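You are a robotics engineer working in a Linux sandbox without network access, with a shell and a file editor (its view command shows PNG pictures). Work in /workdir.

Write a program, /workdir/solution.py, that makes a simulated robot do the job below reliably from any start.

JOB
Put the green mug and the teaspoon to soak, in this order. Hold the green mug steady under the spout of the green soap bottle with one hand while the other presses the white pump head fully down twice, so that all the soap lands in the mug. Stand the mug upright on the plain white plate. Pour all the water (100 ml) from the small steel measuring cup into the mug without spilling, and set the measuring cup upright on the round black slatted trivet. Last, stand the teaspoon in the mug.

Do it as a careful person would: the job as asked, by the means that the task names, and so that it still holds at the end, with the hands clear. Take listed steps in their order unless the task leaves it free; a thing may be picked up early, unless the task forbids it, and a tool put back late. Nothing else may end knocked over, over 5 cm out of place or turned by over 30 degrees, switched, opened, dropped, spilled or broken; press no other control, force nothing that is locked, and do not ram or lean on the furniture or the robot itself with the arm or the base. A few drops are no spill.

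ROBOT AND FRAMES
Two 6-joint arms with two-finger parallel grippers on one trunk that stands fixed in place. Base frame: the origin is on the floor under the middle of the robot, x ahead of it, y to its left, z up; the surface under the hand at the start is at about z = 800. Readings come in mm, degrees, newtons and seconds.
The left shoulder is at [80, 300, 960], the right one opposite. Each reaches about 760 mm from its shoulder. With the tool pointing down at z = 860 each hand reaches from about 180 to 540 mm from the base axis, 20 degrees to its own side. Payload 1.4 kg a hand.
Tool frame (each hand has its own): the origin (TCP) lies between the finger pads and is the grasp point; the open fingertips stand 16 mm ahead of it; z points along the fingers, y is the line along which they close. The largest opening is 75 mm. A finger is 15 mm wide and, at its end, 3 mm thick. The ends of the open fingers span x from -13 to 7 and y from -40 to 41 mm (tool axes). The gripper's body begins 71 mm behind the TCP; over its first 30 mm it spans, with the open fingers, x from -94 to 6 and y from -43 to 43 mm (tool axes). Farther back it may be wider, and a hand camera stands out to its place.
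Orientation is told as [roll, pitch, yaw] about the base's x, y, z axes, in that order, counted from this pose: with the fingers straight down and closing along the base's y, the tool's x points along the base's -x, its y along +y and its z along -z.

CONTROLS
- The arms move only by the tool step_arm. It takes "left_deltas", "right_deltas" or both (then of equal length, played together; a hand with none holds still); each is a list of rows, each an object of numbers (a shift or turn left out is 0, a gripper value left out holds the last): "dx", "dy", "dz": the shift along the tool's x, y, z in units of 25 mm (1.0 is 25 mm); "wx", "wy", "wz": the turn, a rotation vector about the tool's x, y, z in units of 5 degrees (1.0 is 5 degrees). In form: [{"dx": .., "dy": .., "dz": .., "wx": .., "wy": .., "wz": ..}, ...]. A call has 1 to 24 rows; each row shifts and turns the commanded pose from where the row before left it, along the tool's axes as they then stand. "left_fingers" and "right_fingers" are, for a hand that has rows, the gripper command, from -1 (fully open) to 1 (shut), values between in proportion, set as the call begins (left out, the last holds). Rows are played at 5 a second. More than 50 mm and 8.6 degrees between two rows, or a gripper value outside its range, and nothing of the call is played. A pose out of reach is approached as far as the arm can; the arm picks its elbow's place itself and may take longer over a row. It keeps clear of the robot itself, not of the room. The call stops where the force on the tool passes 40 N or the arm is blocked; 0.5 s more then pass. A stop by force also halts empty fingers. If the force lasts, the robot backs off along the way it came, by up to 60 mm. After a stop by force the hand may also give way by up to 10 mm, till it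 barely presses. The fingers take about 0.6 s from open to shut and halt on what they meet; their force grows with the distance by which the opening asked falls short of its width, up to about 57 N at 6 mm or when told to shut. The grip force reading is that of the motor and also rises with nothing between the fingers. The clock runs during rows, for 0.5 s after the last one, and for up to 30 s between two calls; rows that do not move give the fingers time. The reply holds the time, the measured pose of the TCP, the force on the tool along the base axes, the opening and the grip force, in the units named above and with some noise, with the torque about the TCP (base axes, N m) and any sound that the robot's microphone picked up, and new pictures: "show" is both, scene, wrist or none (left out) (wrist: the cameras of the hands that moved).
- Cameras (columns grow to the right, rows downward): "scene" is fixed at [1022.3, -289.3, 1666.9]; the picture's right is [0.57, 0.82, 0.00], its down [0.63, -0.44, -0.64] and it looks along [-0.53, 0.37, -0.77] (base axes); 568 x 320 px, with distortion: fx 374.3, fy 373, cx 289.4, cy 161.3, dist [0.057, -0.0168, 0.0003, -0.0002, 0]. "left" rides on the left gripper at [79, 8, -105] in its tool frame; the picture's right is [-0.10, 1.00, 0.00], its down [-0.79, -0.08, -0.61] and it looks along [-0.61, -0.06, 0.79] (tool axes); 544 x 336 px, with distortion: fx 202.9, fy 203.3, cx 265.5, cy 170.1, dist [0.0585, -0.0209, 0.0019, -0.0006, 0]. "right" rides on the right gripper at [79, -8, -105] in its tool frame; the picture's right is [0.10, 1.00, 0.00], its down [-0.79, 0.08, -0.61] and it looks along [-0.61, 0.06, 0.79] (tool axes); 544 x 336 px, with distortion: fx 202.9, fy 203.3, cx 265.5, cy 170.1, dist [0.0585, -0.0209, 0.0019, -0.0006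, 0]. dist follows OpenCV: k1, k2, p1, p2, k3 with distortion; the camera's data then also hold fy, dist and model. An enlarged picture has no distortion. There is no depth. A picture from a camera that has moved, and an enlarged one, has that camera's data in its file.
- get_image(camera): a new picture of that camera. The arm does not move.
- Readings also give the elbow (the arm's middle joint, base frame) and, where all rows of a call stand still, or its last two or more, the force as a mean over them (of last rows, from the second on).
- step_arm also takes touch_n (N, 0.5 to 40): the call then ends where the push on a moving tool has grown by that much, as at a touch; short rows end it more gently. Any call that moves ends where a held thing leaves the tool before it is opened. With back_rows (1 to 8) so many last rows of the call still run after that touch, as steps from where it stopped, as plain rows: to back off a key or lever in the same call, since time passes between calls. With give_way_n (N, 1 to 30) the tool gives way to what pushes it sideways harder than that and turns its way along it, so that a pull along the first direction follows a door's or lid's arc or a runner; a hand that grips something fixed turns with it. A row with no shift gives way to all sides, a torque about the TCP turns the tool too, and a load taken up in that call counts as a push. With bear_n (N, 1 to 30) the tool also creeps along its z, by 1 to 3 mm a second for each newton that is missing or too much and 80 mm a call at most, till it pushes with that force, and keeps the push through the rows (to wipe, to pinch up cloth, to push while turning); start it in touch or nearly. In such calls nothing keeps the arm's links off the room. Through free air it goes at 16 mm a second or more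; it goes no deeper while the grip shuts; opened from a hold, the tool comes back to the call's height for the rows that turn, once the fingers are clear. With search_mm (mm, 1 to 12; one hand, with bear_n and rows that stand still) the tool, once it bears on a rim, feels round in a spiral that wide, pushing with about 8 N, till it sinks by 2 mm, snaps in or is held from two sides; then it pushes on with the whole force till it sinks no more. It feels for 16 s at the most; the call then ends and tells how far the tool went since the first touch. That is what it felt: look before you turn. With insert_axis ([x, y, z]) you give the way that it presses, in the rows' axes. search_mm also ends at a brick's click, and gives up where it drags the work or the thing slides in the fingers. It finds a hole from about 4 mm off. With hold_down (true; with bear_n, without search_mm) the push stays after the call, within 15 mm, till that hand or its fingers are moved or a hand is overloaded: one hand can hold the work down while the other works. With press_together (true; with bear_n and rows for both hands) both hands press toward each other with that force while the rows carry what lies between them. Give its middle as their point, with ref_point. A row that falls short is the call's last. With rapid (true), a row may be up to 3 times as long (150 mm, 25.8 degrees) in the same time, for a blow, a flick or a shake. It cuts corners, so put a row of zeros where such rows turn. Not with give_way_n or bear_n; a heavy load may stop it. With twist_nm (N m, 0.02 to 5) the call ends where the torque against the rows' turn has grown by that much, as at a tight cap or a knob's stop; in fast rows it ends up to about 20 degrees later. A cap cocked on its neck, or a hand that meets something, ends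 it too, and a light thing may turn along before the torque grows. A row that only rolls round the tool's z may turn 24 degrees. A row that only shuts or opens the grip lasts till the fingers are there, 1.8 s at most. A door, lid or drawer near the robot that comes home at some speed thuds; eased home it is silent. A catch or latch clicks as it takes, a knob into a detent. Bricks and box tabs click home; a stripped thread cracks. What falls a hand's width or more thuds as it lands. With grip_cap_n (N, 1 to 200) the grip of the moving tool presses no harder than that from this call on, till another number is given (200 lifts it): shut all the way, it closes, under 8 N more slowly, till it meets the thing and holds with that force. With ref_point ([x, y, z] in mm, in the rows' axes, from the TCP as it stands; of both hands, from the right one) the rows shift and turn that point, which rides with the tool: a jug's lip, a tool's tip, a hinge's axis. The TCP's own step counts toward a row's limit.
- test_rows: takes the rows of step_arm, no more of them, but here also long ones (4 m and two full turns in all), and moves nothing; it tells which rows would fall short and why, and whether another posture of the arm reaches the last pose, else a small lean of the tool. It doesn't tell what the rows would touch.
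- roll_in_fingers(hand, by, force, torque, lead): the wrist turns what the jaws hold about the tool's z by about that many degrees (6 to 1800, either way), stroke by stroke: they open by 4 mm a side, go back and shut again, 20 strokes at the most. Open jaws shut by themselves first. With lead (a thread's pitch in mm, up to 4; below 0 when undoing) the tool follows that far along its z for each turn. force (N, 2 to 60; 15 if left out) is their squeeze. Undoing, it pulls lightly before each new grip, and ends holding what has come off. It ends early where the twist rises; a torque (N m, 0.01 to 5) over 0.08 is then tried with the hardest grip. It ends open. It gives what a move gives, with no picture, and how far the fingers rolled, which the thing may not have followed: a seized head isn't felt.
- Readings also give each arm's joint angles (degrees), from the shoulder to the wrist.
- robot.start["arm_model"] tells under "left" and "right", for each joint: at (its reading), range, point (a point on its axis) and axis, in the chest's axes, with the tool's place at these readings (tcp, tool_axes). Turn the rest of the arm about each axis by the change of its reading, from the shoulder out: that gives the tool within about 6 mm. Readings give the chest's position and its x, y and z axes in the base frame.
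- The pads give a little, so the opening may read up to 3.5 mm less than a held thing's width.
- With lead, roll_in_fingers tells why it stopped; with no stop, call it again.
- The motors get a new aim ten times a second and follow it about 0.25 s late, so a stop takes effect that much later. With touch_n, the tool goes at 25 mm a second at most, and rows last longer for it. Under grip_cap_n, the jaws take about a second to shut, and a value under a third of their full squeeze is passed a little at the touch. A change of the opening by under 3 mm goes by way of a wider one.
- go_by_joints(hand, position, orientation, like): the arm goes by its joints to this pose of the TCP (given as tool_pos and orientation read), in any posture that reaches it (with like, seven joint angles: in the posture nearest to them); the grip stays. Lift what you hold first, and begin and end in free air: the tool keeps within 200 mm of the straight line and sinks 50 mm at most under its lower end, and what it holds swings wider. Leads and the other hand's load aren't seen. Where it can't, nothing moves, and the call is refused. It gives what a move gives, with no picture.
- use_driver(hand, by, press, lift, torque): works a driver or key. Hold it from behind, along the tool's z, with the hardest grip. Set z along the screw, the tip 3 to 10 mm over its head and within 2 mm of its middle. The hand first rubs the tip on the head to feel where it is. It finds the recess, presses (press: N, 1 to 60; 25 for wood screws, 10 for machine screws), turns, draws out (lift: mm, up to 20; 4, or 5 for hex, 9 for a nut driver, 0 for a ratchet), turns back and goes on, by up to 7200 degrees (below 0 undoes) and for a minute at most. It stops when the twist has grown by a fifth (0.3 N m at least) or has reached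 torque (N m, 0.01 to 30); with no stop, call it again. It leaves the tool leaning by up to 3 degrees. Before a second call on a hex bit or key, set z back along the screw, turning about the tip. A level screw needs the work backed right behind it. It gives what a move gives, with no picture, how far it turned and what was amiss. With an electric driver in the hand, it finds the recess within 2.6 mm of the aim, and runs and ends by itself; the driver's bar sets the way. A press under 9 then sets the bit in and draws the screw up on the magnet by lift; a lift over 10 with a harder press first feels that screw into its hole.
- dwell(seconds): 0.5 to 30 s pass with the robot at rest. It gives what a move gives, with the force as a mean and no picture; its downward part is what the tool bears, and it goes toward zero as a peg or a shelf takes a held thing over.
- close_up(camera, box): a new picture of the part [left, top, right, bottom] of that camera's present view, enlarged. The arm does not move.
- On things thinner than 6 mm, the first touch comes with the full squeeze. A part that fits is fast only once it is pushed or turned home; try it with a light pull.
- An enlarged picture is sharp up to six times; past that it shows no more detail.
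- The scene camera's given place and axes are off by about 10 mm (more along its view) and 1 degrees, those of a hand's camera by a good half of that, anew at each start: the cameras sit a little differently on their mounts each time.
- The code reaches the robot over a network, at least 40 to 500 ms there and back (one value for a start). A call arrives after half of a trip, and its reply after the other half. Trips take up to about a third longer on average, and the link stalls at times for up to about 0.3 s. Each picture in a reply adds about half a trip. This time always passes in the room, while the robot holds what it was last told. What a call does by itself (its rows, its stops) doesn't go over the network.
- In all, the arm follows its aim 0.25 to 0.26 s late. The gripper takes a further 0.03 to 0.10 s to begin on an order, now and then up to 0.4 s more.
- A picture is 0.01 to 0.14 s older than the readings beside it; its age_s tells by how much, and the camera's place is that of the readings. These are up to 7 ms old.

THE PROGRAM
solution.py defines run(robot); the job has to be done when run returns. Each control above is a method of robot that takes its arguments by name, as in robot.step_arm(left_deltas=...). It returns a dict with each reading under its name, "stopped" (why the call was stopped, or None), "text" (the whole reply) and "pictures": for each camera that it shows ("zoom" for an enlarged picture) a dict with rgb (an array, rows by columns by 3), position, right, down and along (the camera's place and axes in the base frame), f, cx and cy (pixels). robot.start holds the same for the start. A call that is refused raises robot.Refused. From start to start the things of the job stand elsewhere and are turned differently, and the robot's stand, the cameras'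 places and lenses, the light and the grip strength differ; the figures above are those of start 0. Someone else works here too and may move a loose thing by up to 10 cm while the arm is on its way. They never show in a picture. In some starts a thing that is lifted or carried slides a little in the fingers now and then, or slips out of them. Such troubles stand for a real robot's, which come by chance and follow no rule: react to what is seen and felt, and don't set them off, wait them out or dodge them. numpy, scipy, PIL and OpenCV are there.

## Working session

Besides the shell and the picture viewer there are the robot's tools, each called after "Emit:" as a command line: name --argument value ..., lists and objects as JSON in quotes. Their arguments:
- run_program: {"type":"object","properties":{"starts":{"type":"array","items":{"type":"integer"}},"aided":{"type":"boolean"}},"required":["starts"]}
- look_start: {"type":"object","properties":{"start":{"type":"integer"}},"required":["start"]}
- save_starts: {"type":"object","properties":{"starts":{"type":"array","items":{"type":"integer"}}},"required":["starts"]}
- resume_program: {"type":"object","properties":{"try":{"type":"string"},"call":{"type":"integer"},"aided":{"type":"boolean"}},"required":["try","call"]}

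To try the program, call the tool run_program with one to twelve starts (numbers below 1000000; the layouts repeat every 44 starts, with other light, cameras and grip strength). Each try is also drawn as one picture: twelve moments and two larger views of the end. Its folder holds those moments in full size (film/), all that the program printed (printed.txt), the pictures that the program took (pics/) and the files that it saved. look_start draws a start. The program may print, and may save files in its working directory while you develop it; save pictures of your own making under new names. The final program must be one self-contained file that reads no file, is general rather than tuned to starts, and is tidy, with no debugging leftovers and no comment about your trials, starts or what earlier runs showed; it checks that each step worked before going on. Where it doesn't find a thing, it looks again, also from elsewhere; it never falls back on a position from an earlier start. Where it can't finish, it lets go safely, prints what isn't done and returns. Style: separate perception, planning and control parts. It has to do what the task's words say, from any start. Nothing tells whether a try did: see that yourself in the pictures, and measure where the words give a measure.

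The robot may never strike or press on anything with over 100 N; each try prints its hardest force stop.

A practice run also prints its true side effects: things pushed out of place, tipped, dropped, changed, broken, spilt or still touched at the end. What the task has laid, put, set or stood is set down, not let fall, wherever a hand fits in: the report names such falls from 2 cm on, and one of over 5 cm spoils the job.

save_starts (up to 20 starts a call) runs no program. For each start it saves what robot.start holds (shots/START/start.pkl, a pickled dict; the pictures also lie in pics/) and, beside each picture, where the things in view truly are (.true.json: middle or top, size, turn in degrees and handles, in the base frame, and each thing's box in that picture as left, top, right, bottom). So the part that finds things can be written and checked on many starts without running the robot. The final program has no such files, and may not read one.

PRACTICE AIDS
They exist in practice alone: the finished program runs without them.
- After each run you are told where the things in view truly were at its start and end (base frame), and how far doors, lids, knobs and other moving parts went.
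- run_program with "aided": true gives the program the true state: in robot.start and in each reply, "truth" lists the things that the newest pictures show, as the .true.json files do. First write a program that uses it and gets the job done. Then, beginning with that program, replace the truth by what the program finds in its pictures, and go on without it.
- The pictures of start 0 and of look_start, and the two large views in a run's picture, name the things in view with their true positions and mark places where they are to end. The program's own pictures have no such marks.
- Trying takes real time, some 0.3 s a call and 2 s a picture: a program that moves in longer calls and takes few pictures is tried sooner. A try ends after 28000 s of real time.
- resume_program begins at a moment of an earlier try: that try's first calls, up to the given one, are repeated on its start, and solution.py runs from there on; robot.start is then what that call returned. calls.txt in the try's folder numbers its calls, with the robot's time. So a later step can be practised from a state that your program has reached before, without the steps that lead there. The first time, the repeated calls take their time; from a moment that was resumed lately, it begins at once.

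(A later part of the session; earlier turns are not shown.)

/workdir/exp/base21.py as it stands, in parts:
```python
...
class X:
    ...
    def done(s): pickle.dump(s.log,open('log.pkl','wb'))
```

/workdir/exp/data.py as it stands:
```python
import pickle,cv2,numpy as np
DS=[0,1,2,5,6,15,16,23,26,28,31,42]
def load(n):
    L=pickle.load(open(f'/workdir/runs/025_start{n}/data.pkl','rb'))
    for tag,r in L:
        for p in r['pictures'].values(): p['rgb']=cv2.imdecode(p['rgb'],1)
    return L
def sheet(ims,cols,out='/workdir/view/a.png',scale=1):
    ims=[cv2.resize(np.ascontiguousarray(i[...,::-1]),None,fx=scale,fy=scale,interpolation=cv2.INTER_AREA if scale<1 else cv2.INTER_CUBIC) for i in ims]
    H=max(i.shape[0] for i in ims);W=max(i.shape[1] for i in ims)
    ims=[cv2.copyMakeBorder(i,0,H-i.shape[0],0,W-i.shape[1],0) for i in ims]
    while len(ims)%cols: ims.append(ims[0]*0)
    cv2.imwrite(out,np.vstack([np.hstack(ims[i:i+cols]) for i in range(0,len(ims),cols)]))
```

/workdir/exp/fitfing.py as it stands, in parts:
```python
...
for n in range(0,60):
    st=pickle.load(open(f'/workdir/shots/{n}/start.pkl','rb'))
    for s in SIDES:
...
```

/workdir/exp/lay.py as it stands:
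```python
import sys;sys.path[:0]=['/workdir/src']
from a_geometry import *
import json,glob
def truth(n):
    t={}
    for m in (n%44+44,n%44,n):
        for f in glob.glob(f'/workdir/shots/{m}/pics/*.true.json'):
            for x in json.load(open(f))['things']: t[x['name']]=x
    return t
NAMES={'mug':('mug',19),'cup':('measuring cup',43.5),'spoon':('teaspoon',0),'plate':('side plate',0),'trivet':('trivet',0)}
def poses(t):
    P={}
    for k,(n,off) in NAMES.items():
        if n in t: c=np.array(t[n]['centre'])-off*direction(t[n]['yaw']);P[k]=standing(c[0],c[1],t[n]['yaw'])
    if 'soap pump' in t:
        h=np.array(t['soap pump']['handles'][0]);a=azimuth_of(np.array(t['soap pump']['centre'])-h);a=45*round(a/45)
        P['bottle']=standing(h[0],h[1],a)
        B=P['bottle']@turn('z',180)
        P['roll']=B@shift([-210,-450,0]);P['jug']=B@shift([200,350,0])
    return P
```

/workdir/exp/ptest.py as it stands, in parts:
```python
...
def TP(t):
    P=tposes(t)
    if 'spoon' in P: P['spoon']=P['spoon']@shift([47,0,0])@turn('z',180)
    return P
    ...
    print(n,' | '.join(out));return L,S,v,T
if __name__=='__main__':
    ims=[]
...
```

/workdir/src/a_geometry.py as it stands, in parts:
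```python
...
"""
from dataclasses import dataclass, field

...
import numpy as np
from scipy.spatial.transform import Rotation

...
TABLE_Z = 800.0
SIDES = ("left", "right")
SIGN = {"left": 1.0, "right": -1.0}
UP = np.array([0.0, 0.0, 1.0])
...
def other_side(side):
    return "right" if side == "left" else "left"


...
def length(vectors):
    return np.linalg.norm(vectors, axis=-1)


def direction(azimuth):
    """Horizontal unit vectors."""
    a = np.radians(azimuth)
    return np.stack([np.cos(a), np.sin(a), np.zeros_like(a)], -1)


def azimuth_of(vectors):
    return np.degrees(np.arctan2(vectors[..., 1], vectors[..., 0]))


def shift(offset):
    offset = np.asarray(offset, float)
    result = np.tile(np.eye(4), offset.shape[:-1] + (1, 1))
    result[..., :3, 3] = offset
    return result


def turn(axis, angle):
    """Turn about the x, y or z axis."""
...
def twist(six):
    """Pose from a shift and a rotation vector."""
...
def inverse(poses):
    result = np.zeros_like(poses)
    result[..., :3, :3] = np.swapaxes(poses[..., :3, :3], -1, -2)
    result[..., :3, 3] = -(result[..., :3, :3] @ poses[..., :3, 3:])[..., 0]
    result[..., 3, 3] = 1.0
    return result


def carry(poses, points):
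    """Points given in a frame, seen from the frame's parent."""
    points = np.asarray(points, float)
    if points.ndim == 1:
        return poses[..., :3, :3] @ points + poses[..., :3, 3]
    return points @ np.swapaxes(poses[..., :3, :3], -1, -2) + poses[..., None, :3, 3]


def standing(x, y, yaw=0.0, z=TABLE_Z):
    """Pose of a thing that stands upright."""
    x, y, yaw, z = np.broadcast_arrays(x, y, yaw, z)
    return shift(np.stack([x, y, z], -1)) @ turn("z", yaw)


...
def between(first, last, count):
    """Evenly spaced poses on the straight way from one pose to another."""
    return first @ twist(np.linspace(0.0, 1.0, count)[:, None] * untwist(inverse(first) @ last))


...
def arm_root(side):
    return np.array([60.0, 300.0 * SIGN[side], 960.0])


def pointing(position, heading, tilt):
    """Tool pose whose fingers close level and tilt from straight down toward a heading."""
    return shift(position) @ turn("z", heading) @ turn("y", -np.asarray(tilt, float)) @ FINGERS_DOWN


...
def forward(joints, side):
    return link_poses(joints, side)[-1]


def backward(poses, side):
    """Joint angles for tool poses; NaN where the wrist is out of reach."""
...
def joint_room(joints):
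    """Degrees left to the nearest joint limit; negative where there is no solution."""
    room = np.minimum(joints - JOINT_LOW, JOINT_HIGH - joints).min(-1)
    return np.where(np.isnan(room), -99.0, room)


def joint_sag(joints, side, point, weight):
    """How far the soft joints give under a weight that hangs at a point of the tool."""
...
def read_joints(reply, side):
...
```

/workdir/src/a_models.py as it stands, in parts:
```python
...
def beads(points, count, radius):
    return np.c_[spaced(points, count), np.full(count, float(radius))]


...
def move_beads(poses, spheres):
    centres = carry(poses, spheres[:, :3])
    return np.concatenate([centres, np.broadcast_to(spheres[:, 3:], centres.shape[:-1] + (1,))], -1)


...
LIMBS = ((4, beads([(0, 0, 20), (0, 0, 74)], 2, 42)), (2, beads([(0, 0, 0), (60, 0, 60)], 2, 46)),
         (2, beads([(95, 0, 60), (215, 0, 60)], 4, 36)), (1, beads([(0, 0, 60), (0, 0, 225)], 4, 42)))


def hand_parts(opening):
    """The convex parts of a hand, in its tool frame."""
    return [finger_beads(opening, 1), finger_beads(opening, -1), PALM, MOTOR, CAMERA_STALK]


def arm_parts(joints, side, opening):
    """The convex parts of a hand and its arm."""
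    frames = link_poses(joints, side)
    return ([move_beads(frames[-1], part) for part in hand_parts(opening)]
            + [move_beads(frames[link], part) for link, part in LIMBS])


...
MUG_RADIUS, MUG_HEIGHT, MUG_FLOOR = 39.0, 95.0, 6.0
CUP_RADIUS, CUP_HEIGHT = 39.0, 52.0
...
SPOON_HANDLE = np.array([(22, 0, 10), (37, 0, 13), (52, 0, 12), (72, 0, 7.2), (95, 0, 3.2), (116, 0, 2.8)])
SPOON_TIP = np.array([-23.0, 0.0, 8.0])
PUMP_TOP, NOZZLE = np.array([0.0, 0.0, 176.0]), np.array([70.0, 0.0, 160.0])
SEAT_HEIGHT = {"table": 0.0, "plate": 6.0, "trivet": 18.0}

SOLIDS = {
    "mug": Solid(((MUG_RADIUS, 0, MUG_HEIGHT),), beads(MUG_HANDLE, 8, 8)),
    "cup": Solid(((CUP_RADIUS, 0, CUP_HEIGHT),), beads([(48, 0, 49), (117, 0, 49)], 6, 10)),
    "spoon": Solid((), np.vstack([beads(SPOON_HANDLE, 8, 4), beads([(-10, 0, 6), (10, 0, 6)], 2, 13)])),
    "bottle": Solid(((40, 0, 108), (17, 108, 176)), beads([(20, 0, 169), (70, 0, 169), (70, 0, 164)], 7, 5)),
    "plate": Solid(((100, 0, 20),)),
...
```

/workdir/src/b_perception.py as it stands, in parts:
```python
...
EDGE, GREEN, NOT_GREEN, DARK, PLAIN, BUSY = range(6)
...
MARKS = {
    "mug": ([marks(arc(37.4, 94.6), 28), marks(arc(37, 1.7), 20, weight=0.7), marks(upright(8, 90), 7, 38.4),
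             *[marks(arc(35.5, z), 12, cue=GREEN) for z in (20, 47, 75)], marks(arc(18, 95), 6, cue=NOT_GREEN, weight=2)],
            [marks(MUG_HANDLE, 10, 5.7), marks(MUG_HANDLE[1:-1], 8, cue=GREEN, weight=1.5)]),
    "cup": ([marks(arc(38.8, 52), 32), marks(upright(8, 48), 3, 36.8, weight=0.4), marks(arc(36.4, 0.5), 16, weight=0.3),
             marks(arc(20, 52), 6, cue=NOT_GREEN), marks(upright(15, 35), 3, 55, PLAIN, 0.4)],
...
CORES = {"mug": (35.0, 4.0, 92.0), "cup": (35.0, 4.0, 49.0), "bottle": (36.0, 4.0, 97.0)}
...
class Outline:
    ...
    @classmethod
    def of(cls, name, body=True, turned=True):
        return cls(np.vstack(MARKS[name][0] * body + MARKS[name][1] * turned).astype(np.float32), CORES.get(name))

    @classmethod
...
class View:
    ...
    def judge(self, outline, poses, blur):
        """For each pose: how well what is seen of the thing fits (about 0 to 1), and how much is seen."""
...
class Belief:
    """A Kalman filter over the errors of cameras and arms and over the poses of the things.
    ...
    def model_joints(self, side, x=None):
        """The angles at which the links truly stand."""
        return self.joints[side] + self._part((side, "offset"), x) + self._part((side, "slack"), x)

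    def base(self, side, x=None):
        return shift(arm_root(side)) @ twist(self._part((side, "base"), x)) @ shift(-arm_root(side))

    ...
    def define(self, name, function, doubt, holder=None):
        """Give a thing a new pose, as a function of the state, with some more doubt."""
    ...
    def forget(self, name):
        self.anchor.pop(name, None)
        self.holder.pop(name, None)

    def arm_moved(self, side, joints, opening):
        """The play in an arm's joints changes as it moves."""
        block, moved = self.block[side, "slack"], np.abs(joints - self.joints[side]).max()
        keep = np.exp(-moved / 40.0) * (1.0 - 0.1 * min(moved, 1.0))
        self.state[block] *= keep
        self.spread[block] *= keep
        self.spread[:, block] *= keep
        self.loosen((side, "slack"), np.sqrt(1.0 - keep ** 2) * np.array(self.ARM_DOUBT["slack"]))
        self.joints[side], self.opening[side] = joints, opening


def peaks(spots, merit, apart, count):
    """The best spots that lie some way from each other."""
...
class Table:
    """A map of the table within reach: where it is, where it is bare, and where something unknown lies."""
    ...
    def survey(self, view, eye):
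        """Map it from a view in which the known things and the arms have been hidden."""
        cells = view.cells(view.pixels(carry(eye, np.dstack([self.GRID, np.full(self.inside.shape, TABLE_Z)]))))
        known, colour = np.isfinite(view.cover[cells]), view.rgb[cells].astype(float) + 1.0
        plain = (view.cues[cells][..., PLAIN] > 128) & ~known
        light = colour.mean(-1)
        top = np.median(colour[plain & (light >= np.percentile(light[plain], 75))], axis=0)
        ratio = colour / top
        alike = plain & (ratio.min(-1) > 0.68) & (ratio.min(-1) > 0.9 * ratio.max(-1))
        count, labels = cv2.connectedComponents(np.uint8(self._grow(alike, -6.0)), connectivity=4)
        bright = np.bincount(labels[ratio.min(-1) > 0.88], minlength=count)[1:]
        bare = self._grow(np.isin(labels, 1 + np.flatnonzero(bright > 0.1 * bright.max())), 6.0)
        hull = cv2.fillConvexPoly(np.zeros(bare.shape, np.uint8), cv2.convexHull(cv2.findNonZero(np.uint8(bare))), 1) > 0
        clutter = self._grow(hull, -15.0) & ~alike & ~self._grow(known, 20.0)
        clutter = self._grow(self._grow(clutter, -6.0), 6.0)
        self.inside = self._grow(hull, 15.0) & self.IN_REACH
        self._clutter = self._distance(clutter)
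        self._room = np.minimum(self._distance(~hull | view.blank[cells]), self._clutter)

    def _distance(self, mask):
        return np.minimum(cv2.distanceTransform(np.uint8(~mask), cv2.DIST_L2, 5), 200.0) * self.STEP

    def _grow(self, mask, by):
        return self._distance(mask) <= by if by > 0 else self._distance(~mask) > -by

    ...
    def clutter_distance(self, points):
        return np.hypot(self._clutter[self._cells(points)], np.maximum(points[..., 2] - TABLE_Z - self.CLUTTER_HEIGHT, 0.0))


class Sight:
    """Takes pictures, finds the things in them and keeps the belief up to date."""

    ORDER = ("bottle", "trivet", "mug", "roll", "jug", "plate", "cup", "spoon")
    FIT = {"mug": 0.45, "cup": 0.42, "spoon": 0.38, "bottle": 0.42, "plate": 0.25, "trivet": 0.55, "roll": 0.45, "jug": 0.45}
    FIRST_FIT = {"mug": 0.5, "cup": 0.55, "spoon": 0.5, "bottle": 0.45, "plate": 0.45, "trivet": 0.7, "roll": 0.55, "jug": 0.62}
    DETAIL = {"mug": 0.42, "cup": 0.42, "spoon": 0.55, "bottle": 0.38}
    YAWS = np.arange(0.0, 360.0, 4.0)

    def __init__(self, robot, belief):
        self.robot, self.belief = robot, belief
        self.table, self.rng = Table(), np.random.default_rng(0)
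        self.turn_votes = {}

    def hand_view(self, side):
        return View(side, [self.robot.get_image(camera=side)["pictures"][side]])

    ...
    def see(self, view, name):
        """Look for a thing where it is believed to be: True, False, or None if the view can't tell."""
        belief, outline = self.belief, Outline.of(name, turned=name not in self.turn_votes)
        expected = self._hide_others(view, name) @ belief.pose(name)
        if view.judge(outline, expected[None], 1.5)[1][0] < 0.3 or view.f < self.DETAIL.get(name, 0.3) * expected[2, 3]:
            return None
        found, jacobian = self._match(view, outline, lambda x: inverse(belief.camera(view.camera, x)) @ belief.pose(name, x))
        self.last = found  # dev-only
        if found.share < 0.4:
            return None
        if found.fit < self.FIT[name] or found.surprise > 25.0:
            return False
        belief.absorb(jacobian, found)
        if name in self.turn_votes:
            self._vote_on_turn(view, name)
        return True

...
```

View /workdir/view/a.png

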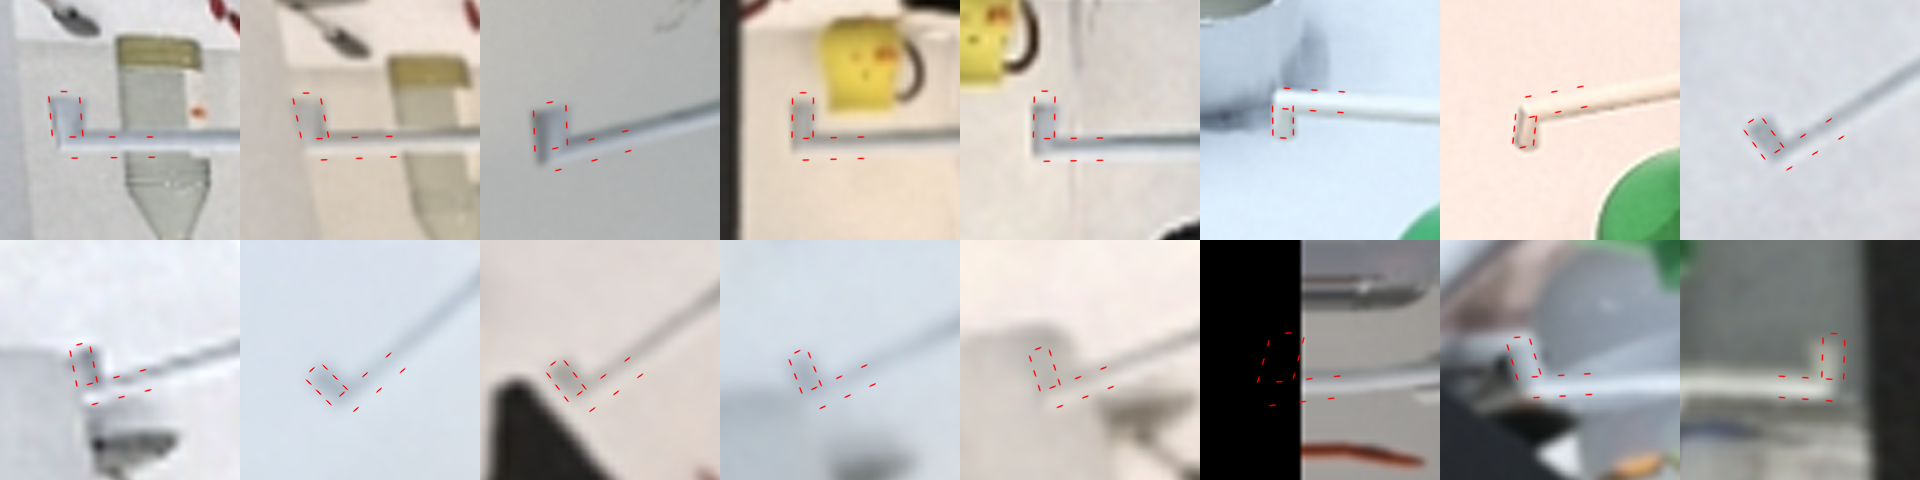

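```bash
cd /workdir && python3 - <<'E'
s=open('src/a_geometry.py').read()
s=s.replace("from scipy.spatial.transform import Rotation","from scipy.spatial.distance import cdist\nfrom scipy.spatial.transform import Rotation")
open('src/a_geometry.py','w').write(s)
s=open('src/a_models.py').read()
s=s.replace("np.array([70.0, 0.0, 160.0])","np.array([71.0, 0.0, 153.0])").replace("beads([(20, 0, 169), (70, 0, 169), (70, 0, 164)], 7, 5)","beads([(20, 0, 168), (71, 0, 168), (71, 0, 157)], 8, 4)")
s=s.replace('''

def hand_parts''','''FINGERTIP = np.array([5.0, 0.0, 15.0])
BEAM_MIDDLE, BEAM_HALF = np.array([40.0, 0.0, 755.0]), np.array([120.0, 435.0, 100.0])
MAST = (-35.0, 0.0, 30.0, 850.0, 2000.0)


def hand_parts''',1).replace("4, 42)))\n\nFINGERTIP","4, 42)))\nFINGERTIP")
s=s.replace("SEAT_HEIGHT =","PUMP_STROKE = 13.0\nSEAT_HEIGHT =")
open('src/a_models.py','w').write(s)
s=open('src/b_perception.py').read()
s=s.replace('''        clutter = self._grow(hull, -15.0) & ~alike & ~self._grow(known, 20.0)
        clutter = self._grow(self._grow(clutter, -6.0), 6.0)
        self.inside = self._grow(hull, 15.0) & self.IN_REACH
        self._clutter = self._distance(clutter)
        self._room = np.minimum(self._distance(~hull | view.blank[cells]), self._clutter)
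''','''        strange = self._grow(hull, -15.0) & ~alike & ~self._grow(known, 20.0)
        strange = self._grow(self._grow(strange, -6.0), 6.0) | view.blank[cells]
        self.inside = self._grow(hull, 15.0) & self.IN_REACH
        self._clutter = self._distance(strange & (np.cumsum(bare, axis=0) * self.STEP > 60.0))
        self._room = self._distance(~hull | strange)
''')
s=s.replace('''        if view.judge(outline, expected[None], 1.5)[1][0] < 0.3 or view.f < self.DETAIL.get(name, 0.3) * expected[2, 3]:
            return None''','''        detail = view.f / max(expected[2, 3], 1.0) / self.DETAIL.get(name, 0.35)
        if view.judge(outline, expected[None], 1.5)[1][0] < 0.3 or detail < 0.7:
            return None''')
s=s.replace('''found.surprise > 25.0:
            return False''','''found.surprise > 25.0:
            return False if detail > 1.0 and found.share > 0.6 else None''')
s=s.replace('DETAIL = {"mug": 0.42, "cup": 0.42, "spoon": 0.55, "bottle": 0.38}','DETAIL = {"mug": 0.45, "cup": 0.45, "spoon": 0.62, "bottle": 0.42}')
s=s.replace('''    def of(cls, name, body=True, turned=True):
        return cls(np.vstack(MARKS[name][0] * body + MARKS[name][1] * turned).astype(np.float32), CORES.get(name))
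''','''    def of(cls, name, body=True, turned=True, on_table=True):
        rows = np.vstack(MARKS[name][0] * body + MARKS[name][1] * turned).astype(np.float32)
        return cls(rows if on_table else rows[rows[:, 7] != PLAIN], CORES.get(name))
''')
s=s.replace("Outline.of(name, turned=name not in self.turn_votes)","Outline.of(name, turned=name not in self.turn_votes, on_table=name not in self.belief.holder)")
s=s.replace('''    def arm_moved(self''','''    def read(self, reply):
        for side in SIDES:
            self.arm_moved(side, read_joints(reply, side), reply[side + "_gripper_width"])
        return reply

    def arm_moved(self''')
s=s.replace('[self.robot.get_image(camera=side)["pictures"][side]]','[self.belief.read(self.robot.get_image(camera=side))["pictures"][side]]')
open('src/b_perception.py','w').write(s)
E
cat > src/c_planning.py <<'E'
from b_perception import *  # dev-only

# ======================================================================================
# PLANNING: free space, routes, grasps and the order of moves
# ======================================================================================

LEVER = np.array([10.0, 10.0, 7.5, 4.2, 3.2, 2.5])
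HOVER = 50.0
NARROW = 20.0
PUMP_FORCE = 16.0


def travel(first, last):
    """About how far the arm's parts move between two postures."""
    return length((last - first) * LEVER)


def raised(poses, height):
    return shift(np.multiply.outer(height, UP)) @ poses


def combinations(*choices):
    return [grid.ravel() for grid in np.meshgrid(*[np.asarray(c, float) for c in choices], indexing="ij")]


def shortfall(values, plenty):
    return (1.0 - np.clip(values / plenty, 0.0, 1.0)) ** 2


def sphere_gap(these, those):
    return (cdist(these[:, :3], those[:, :3]) - those[:, 3]).min(1) - these[:, 3]


class Space:
    """Where one arm can go among the things and the other arm, as the belief has them."""

    FAR = 60.0

    def __init__(self, belief, table, side, without=(), hollow=(), other_arm=True, floor=TABLE_Z):
        self.side, self.table, self.floor = side, table, floor
        self.base, self.offset = belief.base(side), belief.model_joints(side) - belief.joints[side]
        self.drums, self.clouds = [("mast", MAST, False)], []
        for name in belief.anchor:
            if name not in without and belief.holder.get(name) != side:
                pose, solid = belief.pose(name), SOLIDS[name]
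                x, y, z = pose[:3, 3]
                self.drums += [(name, (x, y, radius, z + bottom, z + top), name in hollow) for radius, bottom, top in solid.drums]
                self.clouds += [(name, move_beads(pose, solid.beads))] if len(solid.beads) else []
        if other_arm:
            other = other_side(side)
            self.clouds += [("arm", move_beads(belief.base(other), part))
                            for part in arm_parts(belief.model_joints(other), other, belief.opening[other])]

    def joints(self, tools):
        """What the joints should read for the tool truly to be at these poses."""
        return backward(inverse(self.base) @ tools, self.side) - self.offset

    def tool(self, joints):
        return self.base @ forward(joints + self.offset, self.side)

    def arm(self, joints, opening):
        return [move_beads(self.base, part) for part in arm_parts(joints + self.offset, self.side, opening)]

    def gaps(self, spheres, ignore=()):
        """How far each sphere is from the nearest thing, leaving the table aside."""
        flat = spheres.reshape(-1, 4)
        x, y, z, radii = np.ascontiguousarray(flat.T, np.float32)
        gap = np.minimum(self.table.clutter_distance(flat), length(np.maximum(np.abs(flat[:, :3] - BEAM_MIDDLE) - BEAM_HALF, 0.0)))
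        for name, (cx, cy, radius, bottom, top), hollow in self.drums:
            near = np.flatnonzero((np.abs(x - cx) < radius + self.FAR + radii) & (np.abs(y - cy) < radius + self.FAR + radii))
            if name not in ignore and len(near):
                out, over = np.hypot(x[near] - cx, y[near] - cy) - radius, np.maximum(bottom - z[near], z[near] - top)
                out = np.abs(out + 2.0) - 2.0 if hollow else out
                distance = np.hypot(np.maximum(out, 0.0), np.maximum(over, 0.0)) + np.minimum(np.maximum(out, over), 0.0)
                gap[near] = np.minimum(gap[near], distance)
        gap = gap - radii
        for name, cloud in self.clouds:
            low, high = (cloud[:, :3] - cloud[:, 3:]).min(0) - self.FAR, (cloud[:, :3] + cloud[:, 3:]).max(0) + self.FAR
            near = np.flatnonzero((y > low[1] - radii) & (y < high[1] + radii) & (z > low[2] - radii) & (z < high[2] + radii)
                                  & (x > low[0] - radii) & (x < high[0] + radii))
            if name not in ignore and len(near):
                gap[near] = np.minimum(gap[near], sphere_gap(flat[near], cloud))
        return np.minimum(gap, self.FAR).reshape(spheres.shape[:-1])

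    def clearance(self, joints, opening, load=None, ignore=(), touching=False):
        """The smallest gap of the arm and its load (beads in the tool's frame) in each posture.

        The load may meet the things in ignore; with touching, it and the fingers may meet the table.
        """
        if len(joints) > 1500:
            return np.concatenate([self.clearance(part, opening, load, ignore, touching) for part in np.array_split(joints, 2)])
        parts = self.arm(joints, opening)
        gap = self.gaps(np.concatenate(parts, 1)).min(1)
        hand = np.concatenate(parts[2 * touching:5], 1)
        if load is not None:
            carried = move_beads(self.tool(joints), load)
            gap = np.minimum(gap, self.gaps(carried, ignore).min(1))
            hand = hand if touching else np.concatenate([hand, carried], 1)
        gap = np.minimum(gap, (hand[..., 2] - hand[..., 3]).min(1) - self.floor)
        own = np.concatenate([parts[-1], np.tile(np.r_[arm_root(self.side) - 35.0 * UP, 65.0], (len(joints), 1, 1))], 1)
        hand = hand[:, ::2, None]
        return np.minimum(gap, (length(hand[..., :3] - own[:, None, :, :3]) - hand[..., 3] - own[:, None, :, 3]).min((1, 2)))

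    def strain(self, paths, opening, load=None, ignore=()):
        """A cost for each path of tool poses that grows near joint limits and obstacles."""
        joints = self.joints(paths)
        room = np.minimum(joint_room(joints), np.nan_to_num(0.6 * (joints[..., 2] - 20.0))).min(-1)
        able = (room > 1.0) & (np.abs(np.diff(joints, axis=-2)).max((-1, -2), initial=0.0) < 70.0)
        costs = np.full(len(paths), np.inf)
        if able.any():
            gap = self.clearance(joints[able].reshape(-1, 6), opening, load, ignore, True).reshape(able.sum(), -1).min(1)
            costs[able] = np.where(gap > 3.0, 3.0 * shortfall(room[able], 22.0) + 4.0 * shortfall(gap, 30.0), np.inf)
        return costs


def load_beads(name, hold):
    """A held thing's beads in the tool's frame; hold is the tool's pose in the thing's frame."""
    return move_beads(inverse(hold), np.vstack(SOLIDS[name].parts()))


class Router:
    """Finds a way between two postures, as legs that are straight in the joints.

    A held vessel is kept level. The margin to obstacles tapers toward ends that lie closer to them.
    """

    MARGIN, TAPER, STEP = 26.0, 0.16, 20.0

    def __init__(self, space, opening, name=None, hold=None):
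        self.space, self.opening = space, opening
        self.load = None if name is None else load_beads(name, hold)
        self.up = hold[2, :3] if name in ("mug", "cup") else None
        self.rng = np.random.default_rng(1)

    def _level(self, joints):
        if self.up is None:
            return joints
        tools = self.space.tool(joints)
        up = tools[:, :3, :3] @ self.up
        axis = np.cross(up, UP)
        sine = length(axis)[:, None] + 1e-9
        tools[:, :3, :3] = twist(np.c_[0 * axis, axis / sine * np.degrees(np.arctan2(sine, up[:, 2:]))])[:, :3, :3] @ tools[:, :3, :3]
        return self.space.joints(tools)

    def _legs(self, firsts, lasts):
        firsts, lasts = np.broadcast_arrays(np.atleast_2d(firsts), np.atleast_2d(lasts))
        counts = 2 + np.int32(travel(firsts, lasts) / self.STEP)
        cuts = np.cumsum(counts)
        joints = self._level(np.vstack([np.linspace(a, b, n) for a, b, n in zip(firsts, lasts, counts)]))
        joints[cuts - counts], joints[cuts - 1] = firsts, lasts
        return np.split(joints, cuts[:-1])

    def _free(self, joints):
        free = joint_room(joints) > min(joint_room(self.ends).min(), 1.0) - 0.5
        if free.any():
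            needed = np.minimum((self.end_gaps - 1.5 + self.TAPER * travel(joints[free, None], self.ends)).min(1), self.MARGIN)
            free[free] = self.space.clearance(joints[free], self.opening, self.load) >= needed
        return free

    def _passable(self, firsts, lasts):
        legs = self._legs(firsts, lasts)
        passable = np.array([travel(leg[1:], leg[:-1]).max() < 3.5 * self.STEP for leg in legs])
        for part in (slice(2, None, 4), slice(None)):
            checked = [leg[part] if len(leg) > 4 else leg for leg, ok in zip(legs, passable) if ok]
            if checked:
                cuts = np.cumsum([0] + [len(leg) for leg in checked[:-1]])
                passable[passable] = np.logical_and.reduceat(self._free(np.vstack(checked)), cuts)
        return passable

    def _samples(self, count, width):
        share = np.clip(self.rng.uniform(-0.4, 1.4, (count, 1)), 0.0, 1.0)
        scatter = width * self.rng.uniform(0.1, 1.0, (count, 1)) * self.rng.standard_normal((count, 6)) / np.sqrt(LEVER * 10.0)
        tools = self.space.tool(self.ends[0] + share * (self.ends[1] - self.ends[0]) + scatter)
        tools = raised(tools, self.rng.uniform(0.0, 1.0, count) ** 2 * 220.0)
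        joints = self.space.joints(tools[(tools[:, 0, 3] > 140.0) & (tools[:, 2, 3] < 1300.0)])
        joints = self._level(joints[joint_room(joints) > -20.0])
        return joints[self._free(joints)][:100]

    def _waypoints(self):
        """Grow a tree from each end till some posture can be reached from both."""
        trees = [[[end]] for end in self.ends]
        for width in (150.0, 220.0, 120.0, 300.0, 200.0, 400.0, 250.0, 300.0):
            nodes, grown = self._samples(500, width), []
            if not len(nodes):
                continue
            for tree in trees:
                tips = np.array([branch[-1] for branch in tree])
                parents = (travel(nodes[:, None], tips) + [60.0 * len(branch) for branch in tree]).argmin(1)
                grown.append({i: tree[parents[i]] + [nodes[i]] for i in np.flatnonzero(self._passable(tips[parents], nodes))})
                tree += grown[-1].values()
            ways = [np.array(grown[0][i] + grown[1][i][-2::-1]) for i in grown[0] if i in grown[1]]
            if ways:
                return min(ways, key=lambda way: travel(way[1:], way[:-1]).sum())
        return None

    def route(self, start, goal):
        """The legs of a way from start to goal, or None."""
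        self.ends = np.array([start, goal])
        self.end_gaps = self.space.clearance(self.ends, self.opening, self.load)
        way = self.ends if self._passable(start, goal)[0] else self._waypoints()
        if way is None:
            return None
        legs = []
        while len(way) > 1:
            skip = 1 + np.flatnonzero(np.r_[True, self._passable(way[0], way[2:]) if len(way) > 2 else []]).max()
            legs, way = legs + self._legs(way[0], way[skip]), way[skip:]
        return legs


def way_up(space, joints, height):
    """Legs that lift an empty hand out from among the things, stepping aside first where that helps."""
    start, facing = space.tool(joints), turn("z", joints[0])
    tilts, heights = np.arange(0.0, 60.0, 1.5), np.linspace(start[2, 3], max(height, start[2, 3] + 10.0), 16)
    attitudes = facing @ turn("y", -tilts) @ inverse(facing) @ shift(-start[:3, 3]) @ start
    best = (-np.inf, None)
    for aside in [np.zeros(3)] + [way * direction(azimuth) for way in (20.0, 40.0, 70.0) for azimuth in np.arange(0.0, 360.0, 30.0)]:
        first = space.joints(between(start, shift(aside) @ start, 6))
        places = start[:3, 3] + aside + np.outer(heights - start[2, 3], UP)
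        options = space.joints(shift(places)[:, None] @ attitudes)
        able = (joint_room(options) > min(joint_room(joints), 2.0) - 0.5) & (options[..., 2] > min(joints[2], 28.0) - 0.5)
        rise = options[np.arange(len(heights)), np.maximum.accumulate(able.argmax(1))]
        path = np.vstack([first, rise])
        if able.any(1).all() and (joint_room(path) > -1.5).all():
            gaps = space.clearance(path, NARROW)
            gone = np.r_[0.0, np.cumsum(length(np.diff(space.tool(path)[:, :3, 3], axis=0)))]
            merit = np.minimum(gaps - np.minimum(gaps[0] + 0.6 * gone, 30.0), 0.0).min() - 0.05 * length(aside)
            best = max(best, (merit, [first, rise] if aside.any() else [rise]), key=lambda pair: pair[0])
    return best[1]


def viewpoints(space, belief, target, earlier=()):
    """Postures from which a hand's camera has a near and open view of a point, the best first."""
    side, rng = space.side, np.random.default_rng(len(earlier))
    heading, tilt, distance, u, v = rng.uniform([-80, 0, 200, -0.6, -0.6], [80, 55, 480, 0.6, -0.2], (1500, 5)).T
    attitudes = pointing(np.zeros(3), azimuth_of(target - arm_root(side)) + heading, tilt)
    rays = np.c_[u, v, np.ones_like(u)]
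    seen = carry(belief.mount[side], rays * (distance / length(rays))[:, None])
    tools = shift(target - (attitudes[:, :3, :3] @ seen[..., None])[..., 0]) @ attitudes
    eyes = (tools @ belief.mount[side])[:, :3, 3]
    costs = space.strain(tools[:, None], NARROW) + distance / 100.0
    able = np.flatnonzero(np.isfinite(costs))
    if not len(able):
        return []
    joints, costs, eyes = space.joints(tools[able]), costs[able], eyes[able]
    toward = (eyes - target) / distance[able, None]
    line = target + toward[:, None] * np.arange(70.0, 200.0, 20.0)[:, None]
    costs += 3.0 * shortfall(space.gaps(np.concatenate([line, 0 * line[..., :1]], -1)).min(1), 25.0)
    costs += 3.0 * shortfall(toward[:, 2], 0.8) + travel(joints, belief.joints[side]) / 1000.0
    for eye in earlier:
        costs += 4.0 * shortfall(length(toward - (eye - target) / length(eye - target)), 0.8)
    costs[space.clearance(joints, NARROW) < 30.0] = np.inf
    return [(costs[i], joints[i]) for i in np.argsort(costs)[:4] if np.isfinite(costs[i])]


@dataclass(eq=False)
class Grasp:
    """A way to hold a thing. Poses are the tool's in the thing's frame."""
    hold: np.ndarray
    opening: float
    widths: tuple
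    cost: float = 0.0
    wobbles: np.ndarray = field(default_factory=lambda: np.eye(4)[None])
    wobble_costs: np.ndarray = field(default_factory=lambda: np.zeros(1))

    def approaches(self, pose):
        """Tool poses from which the closing fingers get this hold on a thing."""
        return pose @ self.wobbles @ self.hold


def mug_grasps():
    handle = [Grasp(pointing([64, 0, 68], 180, tilt), 44, (9, 19), cost) for tilt, cost in ((32, 0.3), (45, 0), (58, 0))]
    handle += [Grasp(pointing([66, 0, 66], 0, tilt), 44, (9, 19), 1.0) for tilt in (0, 15)]
    return handle + [Grasp(pointing(37 * direction(azimuth) + 88 * UP, azimuth + way, tilt), 34, (2, 16), cost)
                     for azimuth in np.arange(60.0, 301.0, 30.0) for way in (90, -90)
                     for tilt, cost in ((15, 1.0), (32, 0.7), (45, 0.5), (58, 0.7))]


def cup_grasps():
    return [Grasp(pointing([85, 0, 49.5], heading, tilt), 44, (13, 22), cost) for heading, tilt, cost in
            ((180, 0, 0.4), (180, 15, 0.2), (180, 28, 0), (180, 40, 0), (180, 50, 0), (180, 59, 0.2),
             (0, 0, 0.4), (0, 15, 0.4), (0, 28, 0.4), (0, 40, 0.6))]


def spoon_grasps():
    """The fingertips go down to the table; jaws that are a little askew turn the spoon into line."""
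    grasps = []
    for along, slopes in ((72.0, (0, 8, -8, 15, -15)), (86.0, (0, 6, -6))):
        slope, skew = combinations(slopes, (0, 10, -10, 20, -20))
        wobbles = shift([along, 0, 0]) @ turn("z", skew) @ turn("x", slope) @ shift([-along, 0, 0])
        for heading, tilt in zip(*combinations((0, 180), (0, 15, 30, 43))):
            hold = pointing([along, 0, 0], heading, tilt) @ shift([-6.0 * min(tilt / 15.0, 1.0), 0, -16])
            grasps.append(Grasp(hold, 26, (0.6, 10), 0.0, wobbles, (slope / 11.0) ** 2 + (skew / 18.0) ** 2))
    return grasps


GRASPS = {"mug": mug_grasps(), "cup": cup_grasps(), "spoon": spoon_grasps()}


@dataclass
class Station:
    """The ways in which a held thing can do one step: for each, a few of its poses and a cost."""
    name: str
    paths: np.ndarray
    costs: np.ndarray
    meets: tuple = ()
    lets_go: bool = True

    def rate(self, space, grasp):
        opening = grasp.opening if self.lets_go else grasp.widths[1]
        return self.costs + space.strain(self.paths @ grasp.hold, opening, load_beads(self.name, grasp.hold), self.meets)


def seat_station(belief, name, support):
    """Stand a thing on a support, near its middle."""
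    centre = belief.pose(support)[:3, 3]
    limit = {"plate": 22.0, "trivet": 40.0}[support]
    homeward = [azimuth_of(arm_root(side) - centre) for side in SIDES]
    places = np.vstack([np.zeros(3)] + [share * limit * direction(way) for way in homeward for share in (0.5, 1.0)])
    place, yaw = combinations(range(len(places)), np.arange(0.0, 360.0, 15.0))
    offsets = places[place.astype(int)]
    seats = standing(*(centre + offsets)[:, :2].T, yaw, TABLE_Z + SEAT_HEIGHT[support])
    return Station(name, np.stack([raised(seats, HOVER), seats], 1), 0.8 * (length(offsets) / limit) ** 2, (support,))


def spare_station(belief, space, name):
    """Lay a thing down on bare table, to take it up in another way."""
    spots = space.table.spots()
    room = np.minimum(space.table.room(spots), space.gaps(np.c_[spots, np.full((len(spots), 2), [TABLE_Z + 15.0, 0.0])]) + 15.0)
    distances = np.array([length(spots - arm_root(side)[:2]) for side in SIDES])
    able = (room > 68.0) & (distances.min(0) < 640.0) & (distances.min(0) > 260.0)
    spots = spots[able][peaks(spots[able], -distances.max(0)[able], 55.0, 9 if name == "mug" else 14)]
    spot, yaw = combinations(range(len(spots)), np.arange(0.0, 360.0, 30.0 if name == "mug" else 15.0))
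    seats = standing(*spots[spot.astype(int)].T, yaw)
    if name == "spoon":
        seats = seats @ shift([-50.0, 0, 0])
        seats = seats[space.table.room(carry(seats, np.array([SPOON_TIP, SPOON_HANDLE[-1]]))).min(1) > 35.0]
    return Station(name, np.stack([raised(seats, HOVER), seats], 1), np.zeros(len(seats)))


def pouring(mug, angles, heading, lip, swing):
    """Poses of the cup as it tips, with its lip close over the middle of the mug."""
    tip, past_middle = np.radians(np.clip(angles, 0.1, 90.0)), 3.0
    height = MUG_HEIGHT + 9.0 + np.minimum(CUP_HEIGHT * np.cos(tip), (MUG_RADIUS + past_middle) / np.tan(tip))
    heading = heading + swing * np.asarray(angles) / 100.0
    return (shift(mug[:3, 3] + past_middle * direction(heading) + np.multiply.outer(height, UP)) @ turn("z", heading)
            @ turn("y", angles) @ turn("z", -lip) @ shift(-CUP_RADIUS * direction(lip) - CUP_HEIGHT * UP))


class PourStation(Station):
    LAST_ANGLE = 104.0
    WAYS = np.array(combinations(np.arange(0.0, 360.0, 15.0), (70, 90, 110, 130, 155, 180, 205, 230, 250, 270, 290), (0, 35, -35))).T

    def __init__(self, belief):
        angles = np.linspace(0.0, self.LAST_ANGLE, 5)
        paths = pouring(belief.pose("mug"), angles, *self.WAYS.T[..., None])
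        super().__init__("cup", paths, 0.4 * np.abs(self.WAYS[:, 2]) / 35.0, ("mug",), False)


def spoon_station(belief):
    """Lower the spoon into the mug, bowl first, leaning a little or not at all."""
    lean, toward, spin, drop = combinations((0, 11, 22), np.arange(0.0, 360.0, 45.0), np.arange(0.0, 360.0, 20.0), (3, 13))
    lean, toward, spin, drop = (values[(lean > 0) | (toward == 0)] for values in (lean, toward, spin, drop))
    tips = belief.pose("mug")[:3, 3] + np.outer(MUG_FLOOR + drop, UP) - 0.62 * lean[:, None] * direction(toward)
    attitudes = turn("z", toward) @ turn("y", lean - 90.0) @ turn("x", spin) @ shift(-SPOON_TIP)
    above = belief.pose("mug")[:3, 3] + (MUG_HEIGHT + 22.0) * UP
    mouth = belief.pose("mug")[:3, 3] + (MUG_HEIGHT - 35.0) * UP
    paths = np.stack([shift(above) @ attitudes, shift(mouth) @ attitudes, shift(tips) @ attitudes], 1)
    return Station("spoon", paths, 0.5 * (lean / 22.0) ** 2 + 0.08 * drop, ("mug", "plate"))


def press_paths(belief):
    """Tool poses with the fingertips over the pump head, on it, and at the end of its stroke."""
    top = carry(belief.pose("bottle"), PUMP_TOP)
    heading, tilt = combinations(np.arange(0.0, 360.0, 12.0), (20, 35, 48, 58, 66, 74))
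    touch = pointing(top, heading, tilt) @ shift(-FINGERTIP)
    return np.stack([raised(touch, 30.0), touch, raised(touch, -PUMP_STROKE)], 1), ((tilt - 50.0) / 35.0) ** 2


def pressing_aim(joints, side, share=1.0):
    """The command under which the soft joints press the fingertips down."""
    return joints + joint_sag(joints, side, FINGERTIP, share * PUMP_FORCE)


class SoapStation(Station):
    """Hold the mug under the nozzle in such a way that the other hand can press the pump."""

    def __init__(self, planner):
        bottle = planner.belief.pose("bottle")
        holds = bottle @ standing(87.0, 0.0, np.arange(0.0, 360.0, 15.0), 24.0)
        super().__init__("mug", np.stack([shift(25.0 * bottle[:3, 0]) @ holds, holds], 1), np.zeros(len(holds)), (), False)
        self.stream = move_beads(bottle, beads([NOZZLE, NOZZLE - 60.0 * UP], 7, 4))
        self.presses = {side: self._presses(planner, side) for side in SIDES}

    @staticmethod
    def _presses(planner, side):
        """Each press as its index, its cost, and the room that the arm and its command take."""
        space = planner.space(side, without=("bottle", "mug"), other_arm=False)
        paths, costs = press_paths(planner.belief)
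        costs = costs + space.strain(paths, 2.0)
        presses = []
        for i in np.argsort(costs)[:min(np.isfinite(costs).sum(), 24)]:
            joints = space.joints(paths[i])
            aims = pressing_aim(joints[-1], side, np.array([0.35, 0.7, 1.0]))
            if joint_room(aims).min() > 1.0:
                swept = [part[:, ::3 if len(part[0]) > 12 else 1].reshape(-1, 4) for part in space.arm(np.vstack([joints[::2], aims]), 2.0)]
                presses.append((i, costs[i] + 2.0 * abs(joints[-1, 4]) / 90.0, np.vstack(swept)))
        return presses

    def press_costs(self, side, holder):
        """What each press by a hand costs beside the other arm's beads."""
        gaps = np.array([sphere_gap(holder, swept).min() for _, _, swept in self.presses[side]])
        return np.where(gaps > 8.0, [cost for _, cost, _ in self.presses[side]] + 5.0 * shortfall(gaps, 50.0), np.inf)

    def rate(self, space, grasp):
        costs = super().rate(space, grasp)
        order = np.argsort(costs)[:min(np.isfinite(costs).sum(), 5)]
        result = np.full(len(costs), np.inf)
        for i in order:
            parts = space.arm(space.joints(self.paths[i, -1] @ grasp.hold), grasp.widths[1])
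            if sphere_gap(np.vstack(parts), self.stream).min() > 12.0:
                holder = np.vstack([part[::3 if len(part) > 12 else 1] for part in parts[:-1]])
                result[i] = costs[i] + self.press_costs(other_side(space.side), holder).min(initial=np.inf)
        return result


class Planner:
    """Chooses hands, grasps and places so that all the steps left for a thing can be done."""

    REGRASP = 3.0

    def __init__(self, belief, table):
        self.belief, self.table = belief, table

    def space(self, side, **options):
        return Space(self.belief, self.table, side, **options)

    def _spaces(self, name):
        return {side: self.space(side, without=(name,), hollow=("mug",), other_arm=False) for side in SIDES}

    def _costs_ahead(self, name, stations, holds, spare=None):
        """What all steps cost from each hold on: if the next move is the first step, and if it is to lay the thing down."""
        spaces, picking = self._spaces(name), np.array([grasp.cost for _, grasp in holds])
        if spare is not None:
            placing = np.array([spare.rate(spaces[side], grasp) for side, grasp in holds]).reshape(len(holds), -1)
        ahead, lying = np.zeros(len(holds)), None
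        for station in stations[::-1]:
            doing = ahead + [station.rate(spaces[side], grasp).min() if np.isfinite(cost) else np.inf
                             for (side, grasp), cost in zip(holds, ahead)]
            ahead = doing
            for _ in range(0 if spare is None else 2):
                lying = self.REGRASP + (placing + (picking + ahead)[:, None]).min(0)
                ahead = np.minimum(doing, (placing + lying).min(1, initial=np.inf))
        return ahead, doing, None if spare is None else placing + lying

    def picks(self, name, stations):
        """Ways to take a thing up, the best first, as (side, grasp, tool pose)."""
        spaces, pose, options = self._spaces(name), self.belief.pose(name), []
        holds = [(side, grasp) for side in SIDES for grasp in GRASPS[name]]
        for side, grasp in holds:
            tools = grasp.approaches(pose)
            costs = grasp.cost + grasp.wobble_costs + spaces[side].strain(np.stack([raised(tools, HOVER), tools], 1), grasp.opening)
            options.append((costs.min(), tools[costs.argmin()]))
        taking = np.array([cost for cost, _ in options])
        able, totals = np.flatnonzero(np.isfinite(taking)), np.full(len(holds), np.inf)
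        totals[able] = taking[able] + self._costs_ahead(name, stations, [holds[i] for i in able])[0]
        if len(able) and totals.min() > taking.min() + self.REGRASP + 1.5 * len(stations):
            totals = taking + self._costs_ahead(name, stations, holds, spare_station(self.belief, spaces["left"], name))[0]
        self.totals = np.sort(totals)  # dev-only
        return [(*holds[i], options[i][1]) for i in np.argsort(totals) if np.isfinite(totals[i])]

    def next_station(self, name, stations, side, grasp):
        """Where a held thing goes next, and what each way of that station costs."""
        space = self._spaces(name)[side]
        direct = self._costs_ahead(name, stations, [(side, grasp)])[0][0]
        self.totals = [direct]  # dev-only
        if direct > self.REGRASP + 1.5 * len(stations):
            spare = spare_station(self.belief, space, name)
            holds = [(side, replace(grasp, cost=np.inf))] + [(hand, other) for hand in SIDES for other in GRASPS[name]]
            _, doing, laying = self._costs_ahead(name, stations, holds, spare)
            if laying[0].min(initial=np.inf) < doing[0] - 0.5:
                return spare, laying[0]
        return stations[0], stations[0].rate(space, grasp)
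E
sed -i 's/from dataclasses import dataclass, field/from dataclasses import dataclass, field, replace/' src/a_geometry.py
cat > exp/plantest.py <<'E'
from ptest import *
from c_planning import *
import pickle
def world(n,off=0):
    st=pickle.load(open(f'/workdir/shots/{n}/start.pkl','rb'));B=Belief(st);T=TP(truth(n));tb=Table()
    for k in T: B.place(k,T[k],np.ones(6))
    loc=carry(inverse(T['bottle']@turn('z',180)),np.c_[tb.GRID.reshape(-1,2),np.full(tb.inside.size,800)]).reshape(tb.inside.shape+(3,))
    hull=(loc[...,0]>-330)&(loc[...,1]<400);cl=(loc[...,0]>85)&(loc[...,1]<-30)|(loc[...,1]<-640)&hull
    tb.inside=hull&tb.IN_REACH;tb._clutter=tb._distance(cl);tb._room=tb._distance(cl|~hull)
    for s in SIDES: B.state[B.block[s,'offset']][3]=off;B.state[B.block[s,'base']][0]=off*4
    return B,tb,T
PARK={s:backward(pointing([230,430*SIGN[s],1130],35*SIGN[s],45),s) for s in SIDES}
def sim(n,off=0,routes=True):
    B,tb,T=world(n,off);P=Planner(B,tb);out=[];t0=time.time()
    for s in SIDES:
        w=way_up(P.space(s),B.joints[s],1090);out.append('X' if w is None else str(len(w)));B.joints[s]=PARK[s].copy()
    def go(s,tool,op,name=None,hold=None):
        sp=P.space(s);q=sp.joints(tool)
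        r=Router(sp,op,name,hold).route(B.joints[s],q) if routes else [0]
        if r is not None: B.joints[s]=q
        return r
    steps={'mug':[lambda:SoapStation(P),lambda:seat_station(B,'mug','plate')],'cup':[lambda:PourStation(B),lambda:seat_station(B,'cup','trivet')],'spoon':[lambda:spoon_station(B)]}
    for name,mk in steps.items():
        out.append('| '+name);mk=list(mk);it=0
        while mk and it<12:
            it+=1;sts=[f() for f in mk]
            if name not in B.holder:
                o=P.picks(name,sts)
                if not o: out.append('NOPICK!!');break
                s,g,tool=o[0];r=go(s,raised(tool,HOVER),g.opening);out.append('%s%d(%.1f)/%s'%(s[0].upper(),GRASPS[name].index(g),P.totals[0],len(r) if r else '!!'))
                B.joints[s]=P.space(s).joints(raised(tool,HOVER));B.define(name,lambda x:np.tile(inverse(g.hold),(len(x),1,1)),np.ones(6),s);continue
            st,c=P.next_station(name,sts,s,g)
            if not np.isfinite(c.min()): out.append('NOWAY!!');B.forget(name);break
            i=c.argmin();r=go(s,st.paths[i,0]@g.hold,g.widths[1],name,g.hold);out.append('%s(%.1f)/%s'%('do' if st is sts[0] else 'lay',c.min(),len(r) if r else '!!'))
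            B.joints[s]=P.space(s).joints(st.paths[i,0]@g.hold)
            if st is sts[0]: mk.pop(0)
            if st.lets_go:
                B.place(name,st.paths[i,-1],np.ones(6))
                if name!='spoon' and not go(s,P.space(s).tool(PARK[s]),20): out.append('park!!')
                B.joints[s]=PARK[s].copy()
    print(n,*out,'%.0fs'%(time.time()-t0),flush=True)
if __name__=='__main__':
    for n in map(int,sys.argv[2:]): sim(n,float(sys.argv[1]))
E
cd exp; export OMP_NUM_THREADS=1; (python3 plantest.py 0 0 1 2 3 > /tmp/o1 2>&1 &  python3 plantest.py 0 4 5 6 7 >/tmp/o2 2>&1; wait); cat /tmp/o1 /tmp/o2
```

```text
Traceback (most recent call last):
  File "/workdir/exp/plantest.py", line 43, in <module>
    for n in map(int,sys.argv[2:]): sim(n,float(sys.argv[1]))
                                    ~~~^^^^^^^^^^^^^^^^^^^^^^
  File "/workdir/exp/plantest.py", line 16, in sim
    w=way_up(P.space(s),B.joints[s],1090);out.append('X' if w is None else str(len(w)));B.joints[s]=PARK[s].copy()
  File "/workdir/src/c_planning.py", line 224, in way_up
    gaps = space.clearance(path, NARROW)
  File "/workdir/src/c_planning.py", line 92, in clearance
    parts = self.arm(joints, opening)
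  File "/workdir/src/c_planning.py", line 62, in arm
    return [move_beads(self.base, part) for part in arm_parts(joints + self.offset, self.side, opening)]
            ~~~~~~~~~~^^^^^^^^^^^^^^^^^
  File "/workdir/src/a_models.py", line 22, in move_beads
    centres = carry(poses, spheres[:, :3])
  File "/workdir/src/a_geometry.py", line 99, in carry
    return points @ np.swapaxes(poses[..., :3, :3], -1, -2) + poses[..., None, :3, 3]
           ~~~~~~~^~~~~~~~~~~~~~~~~~~~~~~~~~~~~~~~~~~~~~~~~
ValueError: matmul: Input operand 1 has a mismatch in its core dimension 0, with gufunc signature (n?,k),(k,m?)->(n?,m?) (size 3 is different from 4)
Traceback (most recent call last):
  File "/workdir/exp/plantest.py", line 43, in <module>
    for n in map(int,sys.argv[2:]): sim(n,float(sys.argv[1]))
                                    ~~~^^^^^^^^^^^^^^^^^^^^^^
  File "/workdir/exp/plantest.py", line 16, in sim
    w=way_up(P.space(s),B.joints[s],1090);out.append('X' if w is None else str(len(w)));B.joints[s]=PARK[s].copy()
  File "/workdir/src/c_planning.py", line 224, in way_up
    gaps = space.clearance(path, NARROW)
  File "/workdir/src/c_planning.py", line 92, in clearance
    parts = self.arm(joints, opening)
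  File "/workdir/src/c_planning.py", line 62, in arm
    return [move_beads(self.base, part) for part in arm_parts(joints + self.offset, self.side, opening)]
            ~~~~~~~~~~^^^^^^^^^^^^^^^^^
  File "/workdir/src/a_models.py", line 22, in move_beads
    centres = carry(poses, spheres[:, :3])
  File "/workdir/src/a_geometry.py", line 99, in carry
    return points @ np.swapaxes(poses[..., :3, :3], -1, -2) + poses[..., None, :3, 3]
           ~~~~~~~^~~~~~~~~~~~~~~~~~~~~~~~~~~~~~~~~~~~~~~~~
ValueError: matmul: Input operand 1 has a mismatch in its core dimension 0, with gufunc signature (n?,k),(k,m?)->(n?,m?) (size 3 is different from 4)
```

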